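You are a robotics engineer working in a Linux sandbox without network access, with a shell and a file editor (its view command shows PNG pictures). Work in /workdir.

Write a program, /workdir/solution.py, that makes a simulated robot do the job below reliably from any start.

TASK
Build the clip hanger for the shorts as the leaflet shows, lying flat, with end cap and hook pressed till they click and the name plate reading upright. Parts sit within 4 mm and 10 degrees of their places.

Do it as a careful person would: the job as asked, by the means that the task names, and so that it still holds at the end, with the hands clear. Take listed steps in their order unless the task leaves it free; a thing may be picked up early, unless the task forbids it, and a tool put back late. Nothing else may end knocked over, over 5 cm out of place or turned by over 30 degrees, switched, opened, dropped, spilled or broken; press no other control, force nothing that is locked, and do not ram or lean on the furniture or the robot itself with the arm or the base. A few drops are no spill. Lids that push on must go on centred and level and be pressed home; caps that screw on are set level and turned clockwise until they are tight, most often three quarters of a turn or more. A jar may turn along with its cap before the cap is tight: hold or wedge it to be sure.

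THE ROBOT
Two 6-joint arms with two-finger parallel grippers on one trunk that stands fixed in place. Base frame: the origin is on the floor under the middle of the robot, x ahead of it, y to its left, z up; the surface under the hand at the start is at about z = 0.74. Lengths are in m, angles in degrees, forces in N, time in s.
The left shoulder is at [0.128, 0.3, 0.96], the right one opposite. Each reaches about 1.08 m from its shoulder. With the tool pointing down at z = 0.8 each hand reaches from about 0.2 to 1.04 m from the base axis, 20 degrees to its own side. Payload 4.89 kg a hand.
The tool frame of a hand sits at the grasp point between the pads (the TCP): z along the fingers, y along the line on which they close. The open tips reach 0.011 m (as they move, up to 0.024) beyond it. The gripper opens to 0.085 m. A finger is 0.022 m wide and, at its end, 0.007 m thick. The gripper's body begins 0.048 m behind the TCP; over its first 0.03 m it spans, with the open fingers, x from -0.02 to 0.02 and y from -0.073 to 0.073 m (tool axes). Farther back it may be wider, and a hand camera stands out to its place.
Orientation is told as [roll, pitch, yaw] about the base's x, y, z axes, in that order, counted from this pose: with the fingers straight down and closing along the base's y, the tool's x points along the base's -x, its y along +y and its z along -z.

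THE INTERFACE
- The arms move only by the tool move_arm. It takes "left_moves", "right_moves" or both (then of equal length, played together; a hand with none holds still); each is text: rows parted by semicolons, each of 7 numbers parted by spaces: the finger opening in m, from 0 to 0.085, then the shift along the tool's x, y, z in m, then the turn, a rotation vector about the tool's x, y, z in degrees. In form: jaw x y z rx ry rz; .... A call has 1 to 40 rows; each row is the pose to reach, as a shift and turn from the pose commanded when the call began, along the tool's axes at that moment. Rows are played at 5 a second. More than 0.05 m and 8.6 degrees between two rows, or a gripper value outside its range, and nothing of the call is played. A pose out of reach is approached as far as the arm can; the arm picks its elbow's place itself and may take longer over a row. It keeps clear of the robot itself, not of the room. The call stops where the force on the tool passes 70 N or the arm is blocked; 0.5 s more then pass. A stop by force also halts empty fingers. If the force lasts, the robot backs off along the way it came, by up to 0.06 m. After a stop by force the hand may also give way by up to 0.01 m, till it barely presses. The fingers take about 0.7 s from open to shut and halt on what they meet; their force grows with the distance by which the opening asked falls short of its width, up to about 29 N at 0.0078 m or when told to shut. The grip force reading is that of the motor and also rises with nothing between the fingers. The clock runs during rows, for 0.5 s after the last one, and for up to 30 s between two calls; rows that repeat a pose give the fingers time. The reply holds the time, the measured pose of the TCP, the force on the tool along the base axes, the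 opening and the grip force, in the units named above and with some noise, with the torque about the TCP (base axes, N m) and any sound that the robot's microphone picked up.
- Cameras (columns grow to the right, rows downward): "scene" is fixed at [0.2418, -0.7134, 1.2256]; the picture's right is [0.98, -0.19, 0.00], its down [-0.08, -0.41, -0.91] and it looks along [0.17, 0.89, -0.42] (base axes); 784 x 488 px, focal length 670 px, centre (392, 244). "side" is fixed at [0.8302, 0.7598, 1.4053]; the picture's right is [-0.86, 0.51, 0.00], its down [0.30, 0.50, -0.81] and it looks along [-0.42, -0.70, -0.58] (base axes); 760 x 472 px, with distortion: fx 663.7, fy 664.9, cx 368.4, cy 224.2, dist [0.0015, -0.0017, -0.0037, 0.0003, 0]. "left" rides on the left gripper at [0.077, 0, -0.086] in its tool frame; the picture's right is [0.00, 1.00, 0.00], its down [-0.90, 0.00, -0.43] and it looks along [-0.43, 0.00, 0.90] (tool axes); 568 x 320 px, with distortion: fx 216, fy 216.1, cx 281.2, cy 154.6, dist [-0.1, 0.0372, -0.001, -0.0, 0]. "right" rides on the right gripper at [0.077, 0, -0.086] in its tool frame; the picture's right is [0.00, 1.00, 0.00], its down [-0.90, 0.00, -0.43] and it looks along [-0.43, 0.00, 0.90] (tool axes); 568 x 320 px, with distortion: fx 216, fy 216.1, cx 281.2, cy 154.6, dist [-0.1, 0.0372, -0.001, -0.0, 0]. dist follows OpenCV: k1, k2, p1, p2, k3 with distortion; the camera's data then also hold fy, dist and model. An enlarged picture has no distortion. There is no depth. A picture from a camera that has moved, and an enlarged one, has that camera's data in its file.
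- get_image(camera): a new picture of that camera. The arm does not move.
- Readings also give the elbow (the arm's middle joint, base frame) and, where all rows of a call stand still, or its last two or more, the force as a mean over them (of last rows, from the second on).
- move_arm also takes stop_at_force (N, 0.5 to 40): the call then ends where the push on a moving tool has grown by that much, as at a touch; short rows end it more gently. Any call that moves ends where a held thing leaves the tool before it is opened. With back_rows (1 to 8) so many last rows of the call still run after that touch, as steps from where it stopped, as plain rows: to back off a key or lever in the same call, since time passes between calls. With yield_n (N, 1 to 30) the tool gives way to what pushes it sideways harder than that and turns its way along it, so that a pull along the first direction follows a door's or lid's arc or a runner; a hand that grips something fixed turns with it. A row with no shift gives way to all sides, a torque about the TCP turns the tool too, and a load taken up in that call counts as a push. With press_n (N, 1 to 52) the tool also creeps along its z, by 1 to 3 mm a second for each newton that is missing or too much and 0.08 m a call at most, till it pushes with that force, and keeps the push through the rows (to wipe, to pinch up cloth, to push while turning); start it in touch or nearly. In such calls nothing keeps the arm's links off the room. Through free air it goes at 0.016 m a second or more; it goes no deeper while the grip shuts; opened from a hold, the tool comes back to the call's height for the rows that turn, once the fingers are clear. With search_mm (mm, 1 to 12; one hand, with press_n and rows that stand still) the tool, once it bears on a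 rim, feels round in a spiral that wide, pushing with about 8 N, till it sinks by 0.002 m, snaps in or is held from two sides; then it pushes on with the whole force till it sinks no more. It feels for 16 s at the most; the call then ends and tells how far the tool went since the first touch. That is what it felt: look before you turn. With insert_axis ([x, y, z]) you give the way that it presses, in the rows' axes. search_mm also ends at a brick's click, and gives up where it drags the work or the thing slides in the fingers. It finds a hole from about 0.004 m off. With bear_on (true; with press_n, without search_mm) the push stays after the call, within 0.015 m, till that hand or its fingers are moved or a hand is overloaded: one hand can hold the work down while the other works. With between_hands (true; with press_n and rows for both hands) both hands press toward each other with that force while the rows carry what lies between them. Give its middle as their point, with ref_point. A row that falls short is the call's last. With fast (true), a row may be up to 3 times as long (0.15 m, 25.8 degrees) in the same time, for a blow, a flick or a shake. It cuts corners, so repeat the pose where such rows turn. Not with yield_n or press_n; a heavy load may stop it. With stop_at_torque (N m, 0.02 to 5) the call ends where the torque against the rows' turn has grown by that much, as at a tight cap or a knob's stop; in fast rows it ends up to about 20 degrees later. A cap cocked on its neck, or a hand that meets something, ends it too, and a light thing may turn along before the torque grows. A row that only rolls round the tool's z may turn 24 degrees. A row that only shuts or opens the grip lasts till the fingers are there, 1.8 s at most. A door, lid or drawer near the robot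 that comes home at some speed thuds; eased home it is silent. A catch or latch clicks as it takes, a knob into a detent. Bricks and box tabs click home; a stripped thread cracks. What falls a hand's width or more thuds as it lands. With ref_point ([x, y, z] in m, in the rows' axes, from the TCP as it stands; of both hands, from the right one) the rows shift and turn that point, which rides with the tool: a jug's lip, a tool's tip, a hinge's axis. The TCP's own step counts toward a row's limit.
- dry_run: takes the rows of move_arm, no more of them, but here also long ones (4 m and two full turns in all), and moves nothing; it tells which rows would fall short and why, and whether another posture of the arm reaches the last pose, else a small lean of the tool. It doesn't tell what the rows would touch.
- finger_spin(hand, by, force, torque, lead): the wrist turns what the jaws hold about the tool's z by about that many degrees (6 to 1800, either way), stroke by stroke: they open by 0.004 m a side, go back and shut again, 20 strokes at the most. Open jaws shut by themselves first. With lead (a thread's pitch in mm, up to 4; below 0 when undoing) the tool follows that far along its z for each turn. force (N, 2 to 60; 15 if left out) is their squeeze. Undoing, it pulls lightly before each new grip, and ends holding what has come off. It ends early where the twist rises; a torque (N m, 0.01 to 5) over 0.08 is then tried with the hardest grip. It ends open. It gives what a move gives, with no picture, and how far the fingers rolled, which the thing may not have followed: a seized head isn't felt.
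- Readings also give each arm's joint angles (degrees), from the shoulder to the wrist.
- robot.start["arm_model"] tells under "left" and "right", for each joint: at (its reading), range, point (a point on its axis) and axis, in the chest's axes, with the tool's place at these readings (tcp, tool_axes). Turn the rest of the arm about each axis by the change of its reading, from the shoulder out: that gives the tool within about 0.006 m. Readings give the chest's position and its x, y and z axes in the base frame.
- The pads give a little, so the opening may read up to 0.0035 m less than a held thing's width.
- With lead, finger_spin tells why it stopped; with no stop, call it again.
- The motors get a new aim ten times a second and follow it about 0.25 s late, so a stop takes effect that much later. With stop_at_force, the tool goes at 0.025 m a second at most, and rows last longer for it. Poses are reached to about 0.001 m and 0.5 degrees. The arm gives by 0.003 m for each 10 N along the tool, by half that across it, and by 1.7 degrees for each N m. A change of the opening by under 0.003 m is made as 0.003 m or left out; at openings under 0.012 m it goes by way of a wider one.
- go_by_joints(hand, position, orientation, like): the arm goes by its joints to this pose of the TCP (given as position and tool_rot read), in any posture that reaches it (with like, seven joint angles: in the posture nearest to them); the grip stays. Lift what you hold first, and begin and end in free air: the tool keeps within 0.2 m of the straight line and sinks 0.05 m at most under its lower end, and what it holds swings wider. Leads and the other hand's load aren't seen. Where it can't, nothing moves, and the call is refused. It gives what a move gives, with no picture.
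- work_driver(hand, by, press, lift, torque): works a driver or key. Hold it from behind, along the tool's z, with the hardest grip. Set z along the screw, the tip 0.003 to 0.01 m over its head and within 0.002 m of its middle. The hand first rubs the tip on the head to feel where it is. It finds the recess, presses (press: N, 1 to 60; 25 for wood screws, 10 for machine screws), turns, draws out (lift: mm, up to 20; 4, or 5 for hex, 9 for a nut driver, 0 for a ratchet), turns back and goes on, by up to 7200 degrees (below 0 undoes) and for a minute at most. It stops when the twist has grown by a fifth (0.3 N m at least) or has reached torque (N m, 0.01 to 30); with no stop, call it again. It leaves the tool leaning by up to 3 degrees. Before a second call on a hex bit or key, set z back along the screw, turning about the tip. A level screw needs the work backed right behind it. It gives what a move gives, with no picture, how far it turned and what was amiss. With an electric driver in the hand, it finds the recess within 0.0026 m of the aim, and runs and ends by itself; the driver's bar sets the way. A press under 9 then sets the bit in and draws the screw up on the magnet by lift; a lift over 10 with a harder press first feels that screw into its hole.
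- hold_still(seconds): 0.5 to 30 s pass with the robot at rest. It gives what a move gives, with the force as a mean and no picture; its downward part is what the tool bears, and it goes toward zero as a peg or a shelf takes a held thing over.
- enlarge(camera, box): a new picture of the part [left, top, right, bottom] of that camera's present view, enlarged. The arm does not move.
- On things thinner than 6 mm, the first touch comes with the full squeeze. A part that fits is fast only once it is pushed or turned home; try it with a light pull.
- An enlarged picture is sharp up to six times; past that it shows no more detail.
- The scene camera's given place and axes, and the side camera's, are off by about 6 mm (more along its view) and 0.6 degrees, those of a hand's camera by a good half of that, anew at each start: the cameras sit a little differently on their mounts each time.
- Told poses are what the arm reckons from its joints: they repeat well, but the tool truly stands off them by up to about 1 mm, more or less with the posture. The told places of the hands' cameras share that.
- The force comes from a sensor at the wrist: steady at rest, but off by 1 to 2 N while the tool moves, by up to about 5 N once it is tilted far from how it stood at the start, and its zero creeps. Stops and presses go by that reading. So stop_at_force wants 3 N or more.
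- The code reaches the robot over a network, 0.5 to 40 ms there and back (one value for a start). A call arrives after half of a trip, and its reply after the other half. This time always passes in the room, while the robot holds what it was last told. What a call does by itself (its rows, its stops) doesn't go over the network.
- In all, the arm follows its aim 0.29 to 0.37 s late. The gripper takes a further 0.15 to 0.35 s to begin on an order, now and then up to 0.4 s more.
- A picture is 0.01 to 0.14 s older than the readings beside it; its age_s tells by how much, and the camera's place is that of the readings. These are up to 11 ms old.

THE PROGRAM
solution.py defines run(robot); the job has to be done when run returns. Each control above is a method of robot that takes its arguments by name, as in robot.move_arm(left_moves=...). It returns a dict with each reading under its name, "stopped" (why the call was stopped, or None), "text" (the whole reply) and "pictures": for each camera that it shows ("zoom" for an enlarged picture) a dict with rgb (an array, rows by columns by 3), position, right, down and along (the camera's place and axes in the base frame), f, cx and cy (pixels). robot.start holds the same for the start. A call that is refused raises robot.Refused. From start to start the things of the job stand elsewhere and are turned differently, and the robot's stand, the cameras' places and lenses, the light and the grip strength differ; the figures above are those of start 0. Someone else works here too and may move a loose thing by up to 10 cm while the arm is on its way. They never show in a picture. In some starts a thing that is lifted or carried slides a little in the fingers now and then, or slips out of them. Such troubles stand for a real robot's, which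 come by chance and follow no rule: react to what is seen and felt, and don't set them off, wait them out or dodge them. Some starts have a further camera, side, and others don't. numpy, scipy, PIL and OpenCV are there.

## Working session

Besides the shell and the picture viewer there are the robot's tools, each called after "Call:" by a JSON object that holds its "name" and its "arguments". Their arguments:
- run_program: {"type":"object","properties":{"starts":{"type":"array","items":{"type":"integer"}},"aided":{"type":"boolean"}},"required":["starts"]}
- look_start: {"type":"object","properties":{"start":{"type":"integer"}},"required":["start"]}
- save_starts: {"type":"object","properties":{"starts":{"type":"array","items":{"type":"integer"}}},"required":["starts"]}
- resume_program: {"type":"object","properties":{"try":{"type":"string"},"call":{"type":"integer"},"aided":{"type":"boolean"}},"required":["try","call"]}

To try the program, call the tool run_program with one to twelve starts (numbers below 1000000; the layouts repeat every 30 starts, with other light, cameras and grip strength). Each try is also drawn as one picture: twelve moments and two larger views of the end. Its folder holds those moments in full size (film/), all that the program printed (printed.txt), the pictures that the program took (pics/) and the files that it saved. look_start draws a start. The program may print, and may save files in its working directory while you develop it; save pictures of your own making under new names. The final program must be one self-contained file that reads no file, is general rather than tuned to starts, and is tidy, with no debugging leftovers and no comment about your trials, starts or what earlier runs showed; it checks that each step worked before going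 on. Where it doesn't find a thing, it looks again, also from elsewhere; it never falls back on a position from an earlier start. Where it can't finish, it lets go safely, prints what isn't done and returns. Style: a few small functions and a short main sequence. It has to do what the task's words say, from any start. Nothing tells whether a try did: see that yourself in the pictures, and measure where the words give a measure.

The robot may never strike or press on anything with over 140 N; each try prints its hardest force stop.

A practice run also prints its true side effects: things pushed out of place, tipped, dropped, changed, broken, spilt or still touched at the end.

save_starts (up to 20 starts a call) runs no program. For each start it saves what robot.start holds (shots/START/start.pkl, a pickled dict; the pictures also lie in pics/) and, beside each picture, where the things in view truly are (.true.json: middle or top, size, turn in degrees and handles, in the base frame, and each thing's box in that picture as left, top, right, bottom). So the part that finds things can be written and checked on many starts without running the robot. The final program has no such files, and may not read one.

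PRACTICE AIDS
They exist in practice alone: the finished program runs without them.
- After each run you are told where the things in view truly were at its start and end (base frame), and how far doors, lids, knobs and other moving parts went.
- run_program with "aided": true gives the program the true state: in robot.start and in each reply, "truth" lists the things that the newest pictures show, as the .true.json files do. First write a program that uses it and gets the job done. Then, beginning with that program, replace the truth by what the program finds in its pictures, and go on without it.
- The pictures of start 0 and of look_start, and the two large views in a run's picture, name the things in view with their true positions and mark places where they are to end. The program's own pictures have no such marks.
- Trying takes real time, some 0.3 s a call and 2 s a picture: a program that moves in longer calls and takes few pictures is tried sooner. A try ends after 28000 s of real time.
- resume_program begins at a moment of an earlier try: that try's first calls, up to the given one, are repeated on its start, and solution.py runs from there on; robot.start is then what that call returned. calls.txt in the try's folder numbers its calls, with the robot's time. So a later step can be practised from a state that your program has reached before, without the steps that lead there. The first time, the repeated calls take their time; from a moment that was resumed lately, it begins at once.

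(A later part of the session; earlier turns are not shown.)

```bash
cd /workdir; f(){ echo "== $1"; grep -v "^   survey\|find frame" runs/026_start$1/debug.txt | sed 's/stopped in row/S/; s/(\(right\|left\) hand).*//' | sed 's/  */ /g' | cut -c1-220; }; f 6 | sed -n '/DROP right/,$p' | head -70; f 17 | sed -n '/DROP name/,$p' | head -30; f 2 | sed -n '/DROP end/,/^set_in cube/p'
```

```text
DROP right clip at 0.40 [ 495.5 -224.1 777.1 49. -0. 0.1]
Looking again: the right hand lost its load
survey t=136/64
set_in right clip t=150/146
 find right clip (right) pic 27 sc 0.97 ag 0.90 [ 538.2 -233.2 755. 26.9 -0. 0. ] 0.97 | true [ 538. -233. 754.] yaw 117.0 tilt 180 z [746. 762.] | seat err 
 t173 right [ 523.1 -240.9 750. 26.9 -0. 0. ] err [ 0.58 -0.14 0.54 -0.19 0.1 0.1 ] F [-0.1 -0.6 0.6] w 32.0 
 t174 right [ 523.1 -240.9 750. 26.9 -0. 0. ] err [ 0.13 -0.45 0.44 -0.19 0. 0.1 ] F [1.1 1.1 3. ] w 22.0 
 t181 right [ 423.9 -192.6 757.4 0.1 -0. -0. ] err [ 0.02 0.21 0. 0.26 -0.1 -0.1 ] F [-0.1 -0.3 0.7] w 22.0 
 t182 right [ 423.9 -192.6 749.9 0.1 -0. -0. ] err [ 0.12 0.01 0.4 -0.24 -0.1 -0.1 ] F [-0.2 -0.3 1.1] w 22.0 
 find right clip (right) pic 28 sc 0.98 ag 0.84 [ 440.8 -192. 755. 0. -0. 0. ] 0.98 | true [ 440. -192. 754.] yaw 90.0 tilt 180 z [746. 762.] | seat err [-0. 0.5 -0.1]
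set_in left clip t=187/146
 find left clip (left) pic 30 sc 0.97 ag 0.72 [ 558.4 253.3 753.5 -106.2 0. 0. ] 0.86 | true [558. 253. 754.] yaw 164.0 tilt 0 z [746. 762.] | seat err 
 t206 left [ 563.1 269.7 748.5 -106.2 0. 0. ] err [-0.06 0.4 0.16 0.2 0.1 0.2 ] F [-0.3 0.1 0.3] w 32.0 
 t208 left [ 563.1 269.7 748.5 -106.2 0. 0. ] err [-0.06 0.35 0.16 0.2 0.1 0.1 ] F [-0.3 -0.1 0.6] w 22.0 
 t216 left [422.6 53.7 755.7 0.2 -0. -0. ] err [-0.28 0.72 8.6 -0.07 0.2 0. ] F [ 0.2 -0.1 1.3] w 22.0 S 5 
 t220 left [421.8 53.7 755.7 0.2 -0. -0. ] err [-0.11 -0.3 0.5 -0.07 -0.2 -0.3 ] F [0. 0.5 0. ] w 22.0 
 t221 left [421.8 53.7 748.2 0.2 -0. -0. ] err [-0.21 -0.3 0.4 -0.07 -0.2 -0.3 ] F [-0.1 0.4 0.5] w 22.0 
 find left clip (left) pic 31 sc 0.97 ag 0.82 [440.4 54. 753.5 0.3 -0. -0. ] 0.96 | true [440. 53. 754.] yaw -90.0 tilt 0 z [746. 762.] | seat err [0.7 0.3 0.2]
lay_aside cube t=190/225
 find cube (right) pic 32 sc 0.94 ag 1.00 [ 460.4 -309.9 755. 90. 0. 0. ] 1.00 | true [ 460. -310. 754.] yaw -90.0 tilt 90 z [746. 762.] | seat err 
 t243 right [ 455.6 -309.9 750. 0. 0. -0. ] err [-0.12 -0.11 -0.16 -0.03 0.2 -0.1 ] F [ 0.4 -0.6 0.9] w 26.4 
 t245 right [ 455.6 -309.9 750. 0. 0. -0. ] err [ 0.01 -0.04 -0.16 -0.03 -0.1 0.3 ] F [ 0.2 -0.5 0.9] w 16.0 
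 t251 right [ 530.2 -316.8 757.8 90. 0. 0. ] err [ 0.21 0.24 0.1 -0. 0.1 0.1 ] F [ 0.1 -0.2 0.7] w 16.0 
 t252 right [ 530.2 -316.8 749.3 90. 0. 0. ] err [ 0.01 0.04 0.3 -0. 0.1 0.1 ] F [-0.3 -0.4 0.9] w 16.0 
thread rod t=255/230
 find sleeve (right) pic 35 sc 0.92 ag 1.00 [450.4 -68.3 755. 90.4 -0. 0. ] 0.96 | true [450. -69. 754.] yaw 179.0 tilt 90 z [746. 762.] | seat err [ 1.2 -0.2 0.3]
 find right clip (right) pic 36 sc 0.98 ag 0.83 [ 440.6 -192.3 755. 0. -0. 0. ] 0.97 | true [ 440. -192. 754.] yaw 90.0 tilt 180 z [746. 762.] | seat err [ 0.2 0.2 -0.1]
 find left clip (right) pic 37 sc 0.97 ag 0.80 [440.9 53.8 755. 0.1 -0. -0. ] 0.97 | true [440. 53. 754.] yaw -90.0 tilt 0 z [746. 762.] | seat err [1. 0.3 0. ]
 find rod (right) pic 38 sc 0.90 ag 0.77 [312.6 -89. 760. 90.2 -0. 0. ] 0.88 [312.6 -89.4 759.2 90.1 0. 2.8] 0.88 | true [312. -90. 759.] yaw -180.0 tilt 90 z [752. 766.] | seat err 
 t280 right [ 312.7 -136. 754.5 90.2 -0. 0. ] err [ 0.05 -0.46 -0.36 -0.15 -0.1 -0. ] F [-0.1 -0.3 0.9] w 22.0 
 t282 right [ 312.7 -136. 754.5 90.2 -0. 0. ] err [ 0.05 -0.46 -0.46 -0.15 -0.1 -0. ] F [-0.2 -0.3 0.7] w 5.6 
DROP rod at 0.57 [ 392.2 -313.1 777.1 90.1 -0. -0. ]
Looking again: the right hand lost its load
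survey t=294/230
thread rod t=307/303
 find sleeve (right) pic 45 sc 0.91 ag 1.00 [450.6 -68.4 755. 90.4 -0. 0. ] 0.96 | true [450. -69. 754.] yaw -130.0 tilt 90 z [746. 762.] | seat err [ 1.2 -0.2 0.3]
 find right clip (right) pic 46 sc 0.97 ag 0.84 [ 440.7 -192.2 755. 0. -0. 0. ] 0.97 | true [ 440. -192. 754.] yaw 90.0 tilt 180 z [746. 762.] | seat err [ 0.1 0.4 -0. ]
 find left clip (right) pic 47 sc 0.96 ag 0.80 [440.3 53.6 755. 0.2 -0. -0. ] 0.97 | true [440. 53. 754.] yaw -90.0 tilt 0 z [746. 762.] | seat err [0.1 0.2 0.1]
 find rod (right) pic 48 sc 0.51 ag 0.85 [ 389.7 -257.2 760. 90.1 -0. 0. ] 0.38 [ 392.8 -267.1 749.1 90.2 0. 1.7] 0.85 | true [ 392. -267. 749.] yaw -180.0 tilt 90 z [742. 756.] | seat err 
 t341 right [ 392.7 -314.1 748.5 90.2 0. 1.7] err [ 0.2 -0.32 -0.24 -0.07 -0.12 0.06] F [ 0.1 -0.7 0.4] w 22.0 
 t343 right [ 392.7 -314.1 748.5 90.2 0. 1.7] err [-0. -0.87 2.98 -0.07 -0.12 -0.04] F [ 1. -0.8 7.5] w 0.0 
Looking again: the right hand missed its grip
survey t=351/303
thread rod t=364/360
 find sleeve (right) pic 55 sc 0.90 ag 1.00 [450.4 -69.8 755. 90.3 -0. -0. ] 0.95 | true [450. -69. 754.] yaw -129.0 tilt 90 z [746. 762.] | seat err [-0.3 0.1 0.3]
 find right clip (right) pic 56 sc 0.96 ag 0.84 [ 440.8 -192.1 755. 0. -0. -0. ] 0.97 | true [ 440. -192. 754.] yaw 90.0 tilt 180 z [746. 762.] | seat err [ 0.1 0.4 -0. ]
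 find left clip (right) pic 57 sc 0.97 ag 0.81 [440.5 53.6 755. 0.2 -0. -0. ] 0.97 | true [440. 53. 754.] yaw -90.0 tilt 0 z [746. 762.] | seat err [0.2 0.1 0.1]
 find rod (right) pic 58 sc 0.47 ag 0.80 [ 390.9 -257.4 760. 90.5 -0. 0. ] 0.38 [ 394.1 -266. 748.9 90.4 0.6 2.9] 0.81 | true [ 394. -267. 749.] yaw 0.0 tilt 90 z [739. 758.] | seat err 
 t396 right [ 394.1 -313. 748.6 90.4 0.6 2.9] err [-0.16 -0.03 -0.14 -0.16 0.12 -0.19] F [ 0.4 -0.1 1.1] w 22.0 
 t398 right [ 394.1 -313. 748.6 90.4 0.6 2.9] err [-0.22 -1.09 3.02 -0.24 -0.29 0.01] F [ 0.6 -0.5 2.5] w 0.0 S 4 
Looking again: the right hand missed its grip
survey t=404/360
thread rod t=418/414
 find sleeve (right) pic 65 sc 0.92 ag 1.00 [450.5 -68.4 755. 90.4 -0. 0. ] 0.96 | true [450. -69. 754.] yaw -131.0 tilt 90 z [746. 762.] | seat err [ 1.3 -0. 0.3]
 find right clip (right) pic 66 sc 0.97 ag 0.84 [ 440.7 -192.2 755. 0. -0. 0. ] 0.97 | true [ 440. -192. 754.] yaw 90.0 tilt 180 z [746. 762.] | seat err [ 0.1 0.5 -0. ]
 find left clip (right) pic 67 sc 0.96 ag 0.80 [440.7 53.8 755. 0.1 -0. 0. ] 0.97 | true [440. 53. 754.] yaw -90.0 tilt 0 z [746. 762.] | seat err [0.4 0.5 0. ]
 find rod (right) pic 68 sc 0.49 ag 0.87 [ 388. -257.4 760. 90.3 -0. 0. ] 0.41 [ 391.2 -267.3 748.8 90.3 -0. 2.5] 0.86 | true [ 391. -266. 749.] yaw -180.0 tilt 90 z [739. 758.] | seat err 
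 t454 right [ 391.2 -314.3 748.5 90.3 -0. 2.5] err [-0.38 -0.5 0.28 -0.12 0.11 0.12] F [ 0.4 -0.7 1. ] w 22.0 
 t456 right [ 391.2 -314.3 748.5 90.3 -0. 2.5] err [ 0.13 0.02 3.26 -0.12 0.11 0.12] F [-0.3 -0.6 2.2] w 0.0 S 4 
Looking again: the right hand missed its grip
survey t=463/414
thread rod t=477/472
 find sleeve (right) pic 75 sc 0.91 ag 1.00 [450.5 -68.1 755. 90.4 -0. 0. ] 0.97 | true [450. -69. 754.] yaw -128.0 tilt 90 z [746. 762.] | seat err [ 1.4 -0. 0.3]
 find right clip (right) pic 76 sc 0.96 ag 0.84 [ 440.8 -192. 755. 0. -0. -0. ] 0.97 | true [ 440. -192. 754.] yaw 90.0 tilt 180 z [746. 762.] | seat err [ 0.2 0.5 -0.1]
 find left clip (right) pic 77 sc 0.96 ag 0.79 [440.6 53.8 755. 0.1 -0. -0. ] 0.97 | true [440. 53. 754.] yaw -90.0 tilt 0 z [746. 762.] | seat err [ 0.3 0.3 -0. ]
 find rod (right) pic 78 sc 0.46 ag 0.77 [ 392.7 -257.1 760. 90.3 -0. 0. ] 0.39 [ 395.8 -265.1 749.4 90.2 0.7 3.2] 0.81 | true [ 396. -267. 749.] yaw 0.0 tilt 90 z [739. 758.] | seat err 
 t509 right [ 395.7 -312.1 748.6 90.2 0.7 3.2] err [ 0.61 -0.64 0.19 0.03 -0.18 0.07] F [ 0.6 -0.1 1.5] w 22.4 
 t511 right [ 395.7 -312.1 748.6 90.2 0.7 3.2] err [-0.28 -0.43 2.87 0.03 -0.28 -0.03] F [-0.4 0. 9.3] w 0.0 
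Looking again: the right hand missed its grip
survey t=518/472
DROP name plate at 0.39 [ 522.4 -183.8 775.7 -90.5 -0. -0.1]
Looking again: the right hand lost its load
survey t=742/719
set_in name plate t=755/751
 find name plate (right) pic 94 sc 0.81 ag 0.79 [ 522.7 -183.8 750.8 -90.9 -0. -0. ] 1.00 | true [ 523. -183. 752.] yaw -91.0 tilt 0 z [746. 758.] | seat err 
lay_aside name plate t=765/751
 find name plate (right) pic 95 sc 0.81 ag 0.79 [ 522.7 -183.6 750.8 -90.8 -0. -0. ] 1.00 | true [ 523. -183. 752.] yaw -91.0 tilt 0 z [746. 758.] | seat err 
 t773 right [ 522.7 -183.6 747.8 -90.8 -0. -0. ] err [ 0.31 0.19 13.59 0.21 -0.1 -0.2 ] F [-0.8 0.1 0.7] w 25.3 S 5 
Looking again: the right hand did not get where it should: S 5 
survey t=777/751
set_in name plate t=790/786
 find name plate (right) pic 101 sc 0.80 ag 0.79 [ 522.5 -183.6 750.8 -90.8 -0. -0. ] 1.00 | true [ 523. -183. 752.] yaw -91.0 tilt 0 z [746. 758.] | seat err 
lay_aside name plate t=801/786
 find name plate (right) pic 102 sc 0.80 ag 0.79 [ 522.7 -183.8 750.8 -90.8 0. -0. ] 1.00 | true [ 523. -183. 752.] yaw -91.0 tilt 0 z [746. 758.] | seat err 
 t809 right [ 522.7 -183.8 747.8 -90.8 0. -0. ] err [-0.02 0.54 13.49 0.05 0.3 -0.2 ] F [-0.6 -0.1 0.9] w 25.3 S 5 
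Looking again: the right hand did not get where it should: S 5 
survey t=813/786
set_in name plate t=827/822
 find name plate (right) pic 108 sc 0.80 ag 0.79 [ 522.6 -183.6 750.8 -90.9 -0. -0. ] 1.00 | true [ 523. -183. 752.] yaw -91.0 tilt 0 z [746. 758.] | seat err 
lay_aside name plate t=837/822
 find name plate (right) pic 109 sc 0.81 ag 0.79 [ 522.6 -183.6 750.8 -90.9 0. -0. ] 1.00 | true [ 523. -183. 752.] yaw -91.0 tilt 0 z [746. 758.] | seat err 
 t845 right [ 522.6 -183.6 747.8 -90.9 0. -0. ] err [ 0.17 0.61 13.79 0.15 -0.1 0.1 ] F [-0.4 -0.1 0.8] w 25.6 S 5 
Looking again: the right hand did not get where it should: S 5 
survey t=849/822
set_in name plate t=862/858
 find name plate (right) pic 115 sc 0.80 ag 0.79 [ 522.5 -183.7 750.8 -90.8 -0. -0. ] 1.00 | true [ 523. -183. 752.] yaw -91.0 tilt 0 z [746. 758.] | seat err 
lay_aside name plate t=872/858
 find name plate (right) pic 116 sc 0.80 ag 0.79 [ 522.6 -183.8 750.8 -90.8 0. -0. ] 1.00 | true [ 523. -183. 752.] yaw -91.0 tilt 0 z [746. 758.] | seat err 
 t880 right [ 522.6 -183.8 747.8 -90.8 0. -0. ] err [-0.22 1.02 13.69 0.24 0.2 0.1 ] F [0.2 0. 0.1] w 25.3 S 5 
Looking again: the right hand did not get where it should: S 5 
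DROP end cap at 0.31 [397.7 259.9 775.9 90.1 0. 0. ]
Looking again: the left hand lost its load
survey t=331/353
press_cap end cap t=366/361
 find end cap (left) pic 48 sc 0.95 ag 0.63 [427.7 257.8 752.8 105.9 0. 0. ] 0.84 | true [428. 258. 753.] yaw -85.0 tilt 90 z [746. 759.] | seat err 
 t390 left [426.7 261.7 748. 105.9 0. 0. ] err [-0.1 0.05 0.28 -0.07 -0.1 -0.1 ] F [-0.2 0.2 0.6] w 25.5 
 t392 left [426.7 261.7 748. 105.9 0. 0. ] err [-0.1 0.05 0.28 -0.07 -0.1 -0.1 ] F [0.4 0.1 0.6] w 15.5 
 t398 right [ 449.6 -159.3 776. 90. 0. -0. ] err [-0.03 0.27 -0.14 0.14 0.2 -0.1 ] F [-0.3 -0.6 0.1] w 0.0 
 t400 right [ 449.6 -159.3 748.5 90. 0. -0. ] err [-0.23 0.07 -0.02 0.14 0.2 -0.1 ] F [0.1 0.3 0.6] w 0.0 
 t401 right [ 449.6 -153.3 748.5 90. 0. -0. ] err [ 0.37 -0.02 0.28 0.14 0.2 -0.1 ] F [-0.4 -0.1 0.3] w 0.0 
 t405 left [449.9 213.1 749.5 90. 0. -0. ] err [-0.11 -0.41 0.1 0.04 -0.1 0.1 ] F [-0.5 0. 1. ] w 15.2 
 t407 left [449.8 201.1 749.5 90. 0. -0. ] err [ 4.01 -0.09 0.2 0.04 0.1 -0.1 ] F [0.1 1.4 0.1] w 15.2 S 4 
 t410 left [451.3 201.1 749.5 90. 0. -0. ] err [ 3.04 -0.2 0. 0.04 -0.2 -0.1 ] F [-0.3 1.2 0.1] w 15.2 S 3 
 t414 left [449.8 201.1 748. 90. 0. -0. ] err [ 1.92 0. 0.2 0.14 -0.4 -0.1 ] F [-0.2 1. 0. ] w 15.2 S 3 
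 t417 left [449.8 201.1 751. 90. 0. -0. ] err [ 1.19 -0.11 0.4 0.14 -0.1 0.1 ] F [-0.1 3.2 0.6] w 15.2 
 t418 left [449.8 198.1 751. 90. 0. -0. ] err [ 2.22 -0.51 0.3 0.14 -0.4 0.1 ] F [ 0.1 8.5 -0.2] w 15.2 
 t419 left [449.8 196.1 751. 90. 0. -0. ] err [ 3.3 -0.16 0.1 0.14 -0.6 0. ] F [ 0.2 11.7 0.7] w 15.2 
 t420 left [449.8 194.1 751. 90. 0. -0. ] err [ 2.66 -0.96 0.7 0.14 -0.5 0. ] F [ 0. 10.2 2.4] w 14.0 
 t421 left [449.8 192.1 751. 90. 0. -0. ] err [ 4.34 -0.8 1.3 0.14 -0.7 -0.1 ] F [ 1.1 15.4 4.3] w 13.5 
 t422 left [449.8 190.1 751. 90. 0. -0. ] err [ 5.83 -0.66 1.5 0.14 -0.9 0. ] F [-0.6 20. 6.6] w 13.5 
 t423 left [449.8 188.1 751. 90. 0. -0. ] err [ 6.81 -0.46 1.6 0.14 -1.1 0. ] F [ 0.2 23.9 7.1] w 13.5 
 t424 left [449.8 186.1 751. 90. 0. -0. ] err [ 7.7 -0.56 1.81 0.14 -1.3 0. ] F [-0.4 27.4 8.4] w 13.5 
 t426 left [449.8 184.1 751. 90. 0. -0. ] err [ 8.58 -0.76 2.21 0.14 -1.5 0. ] F [-0.4 30.9 8.7] w 13.5 
 t426 left [449.8 182.1 751. 90. 0. -0. ] err [ 9.86 -0.76 2.61 0.24 -1.7 0. ] F [ 0.3 34. 9.1] w 13.5 
 t431 left [449.9 213.1 749.5 90. 0. -0. ] err [-0.49 -0.01 0.2 0.14 0.1 0.1 ] F [-0.4 -0.2 0.1] w 13.5 
Looking again: the part did not click
 t439 left [426.7 261.7 756. 105.9 0. 0. ] err [-0.4 -0.03 -0.12 -0.07 0.1 -0.2 ] F [0. 0. 0.9] w 13.5 
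 t441 left [426.7 261.7 747.5 105.9 0. 0. ] err [-0.47 -0.03 -0.02 -0.07 -0.1 0.2 ] F [-0.1 -0.2 0.9] w 13.5 
survey t=435/447
press_cap end cap t=460/455
 find end cap (left) pic 54 sc 0.95 ag 0.63 [430.7 261.3 752.8 105.6 0. 0. ] 0.82 | true [431. 262. 753.] yaw -74.0 tilt 90 z [746. 759.] | seat err 
 t484 left [429.6 265.2 748. 105.6 0. 0. ] err [ 0.28 0.12 0.28 -0.02 -0.1 0.1 ] F [0.2 0.1 0.7] w 25.3 
 t486 left [429.6 265.2 748. 105.6 0. 0. ] err [ 0.28 0.12 0.28 -0.02 -0.1 0.1 ] F [ 0.3 -0.1 0.6] w 15.5 
 t492 right [ 450. -163.2 776. 90.1 0. -0. ] err [-0.12 -0.79 0.46 -0.33 -0.1 0. ] F [-0.3 -0.4 1. ] w 0.0 
 t494 right [ 450. -163.2 748.5 90.1 0. -0. ] err [-0.02 -0.39 0.18 -0.33 -0.1 0. ] F [-0.1 -0.1 1.5] w 0.0 
 t496 right [ 450. -157.2 748.5 90.1 0. -0. ] err [-0.62 -0.5 0.18 0.17 -0.1 0. ] F [-0.3 -0.5 0.7] w 0.0 
 t499 left [449.2 209.5 749.5 90.1 0. -0. ] err [ 0.14 -0.01 0.6 -0.03 -0.2 0. ] F [ 0.2 -0.2 0.9] w 15.5 
 t502 left [449.2 197.5 749.5 90.1 0. -0. ] err [-0.23 -0.14 0.2 -0.03 0.2 0.1 ] F [0.2 0.3 0.2] w 15.5 
 t503 left [449.2 194.5 749.5 90.1 0. -0. ] err [-0.63 -0.33 -0.2 -0.03 0.2 0.1 ] F [0.3 0.4 0.3] w 15.5 
 t504 left [449.2 192.5 749.5 90.1 0. -0. ] err [-0.33 0.27 -0.3 -0.03 0.2 0.1 ] F [0.5 0.5 0. ] w 15.5 
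 t505 left [449.2 190.5 749.5 90.1 0. -0. ] err [ 0.81 -0.22 -0.5 0.07 0.1 0.1 ] F [0.4 3.3 0.1] w 15.5 
 t506 left [449.2 188.5 749.5 90.1 0. -0. ] err [ 1.4 0.08 -0.9 0.07 -0.1 0.1 ] F [-0.1 7.4 0. ] w 15.5 
 t507 left [449.2 186.5 749.5 90.1 0. -0. ] err [ 2.78 0.02 -0.7 0.07 -0.3 0.2 ] F [-0.2 9.6 -0.4] w 15.5 
 t508 left [449.2 184.5 749.5 90.1 0. -0. ] err [ 3.18 0.3 -0.5 0.17 -0.3 -0.1 ] F [ 0.5 10.2 -0.5] w 15.5 snap 
 t510 left [449.2 190.5 749.5 90.1 0. -0. ] err [-0.39 -0.25 -0.5 0.07 0.1 -0.2 ] F [ 0.5 1.2 -0.4] w 15.5 
set_in cube t=515/513
```

```bash
cd /workdir; cat > mp.py <<'E'
import pickle,sys,numpy as np,cv2
ims=[]
for a in sys.argv[2:]:
    run,idx=a.split(':'); L=pickle.load(open(f'runs/{run}/log.pkl','rb'))
    for i in idx.split(','):
        im=L['pics'][int(i)][0]['rgb']; s=min(568/im.shape[1],400/im.shape[0]); im=cv2.resize(im,None,fx=s,fy=s)
        im=np.pad(im,((0,400-im.shape[0]),(0,568-im.shape[1]),(0,0))); cv2.putText(im,f'{run}:{i}',(5,20),0,0.6,(255,255,0),2); ims.append(im)
while len(ims)%3: ims.append(ims[0]*0)
cv2.imwrite(sys.argv[1],np.vstack([np.hstack(ims[i:i+3]) for i in range(0,len(ims),3)])[...,::-1])
E
python3 mp.py pics/drops.png 026_start1:32,38,43,34 026_start6:27,28,31 026_start3:48 026_start4:27 026_start17:94 026_start6:48 026_start2:48; grep "survey " runs/026_start1/debug.txt | tail -18
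```

```text
survey  t=292/261
   survey frame 0.70 [488. -20.   0.]
   survey rod 0.78 [312.  -36.1  90. ]
   survey hook 0.74 [581.9 220.    0. ]
   survey right clip 0.91 [431.9 306.  -75. ]
   survey left clip 0.54 [ 726.1 -179.9  -90. ]
   survey name plate 0.76 [ 540.1 -332.   135. ]
   survey end cap 0.75 [ 392.  -140.   112.5]
   survey cube 0.72 [ 458.1 -260.    90. ]
survey  t=322/301
   survey frame 0.94 [490. -20.   0.]
   survey rod 0.78 [312.  -38.1  90. ]
   survey hook 0.75 [581.9 220.    0. ]
   survey right clip 0.88 [429.9 308.  -75. ]
   survey left clip 0.56 [ 722.1 -177.9  -90. ]
   survey name plate 0.72 [ 538.1 -332.   135. ]
   survey end cap 0.78 [ 394.  -142.    22.5]
   survey cube 0.72 [ 462.1 -260.    90. ]
```

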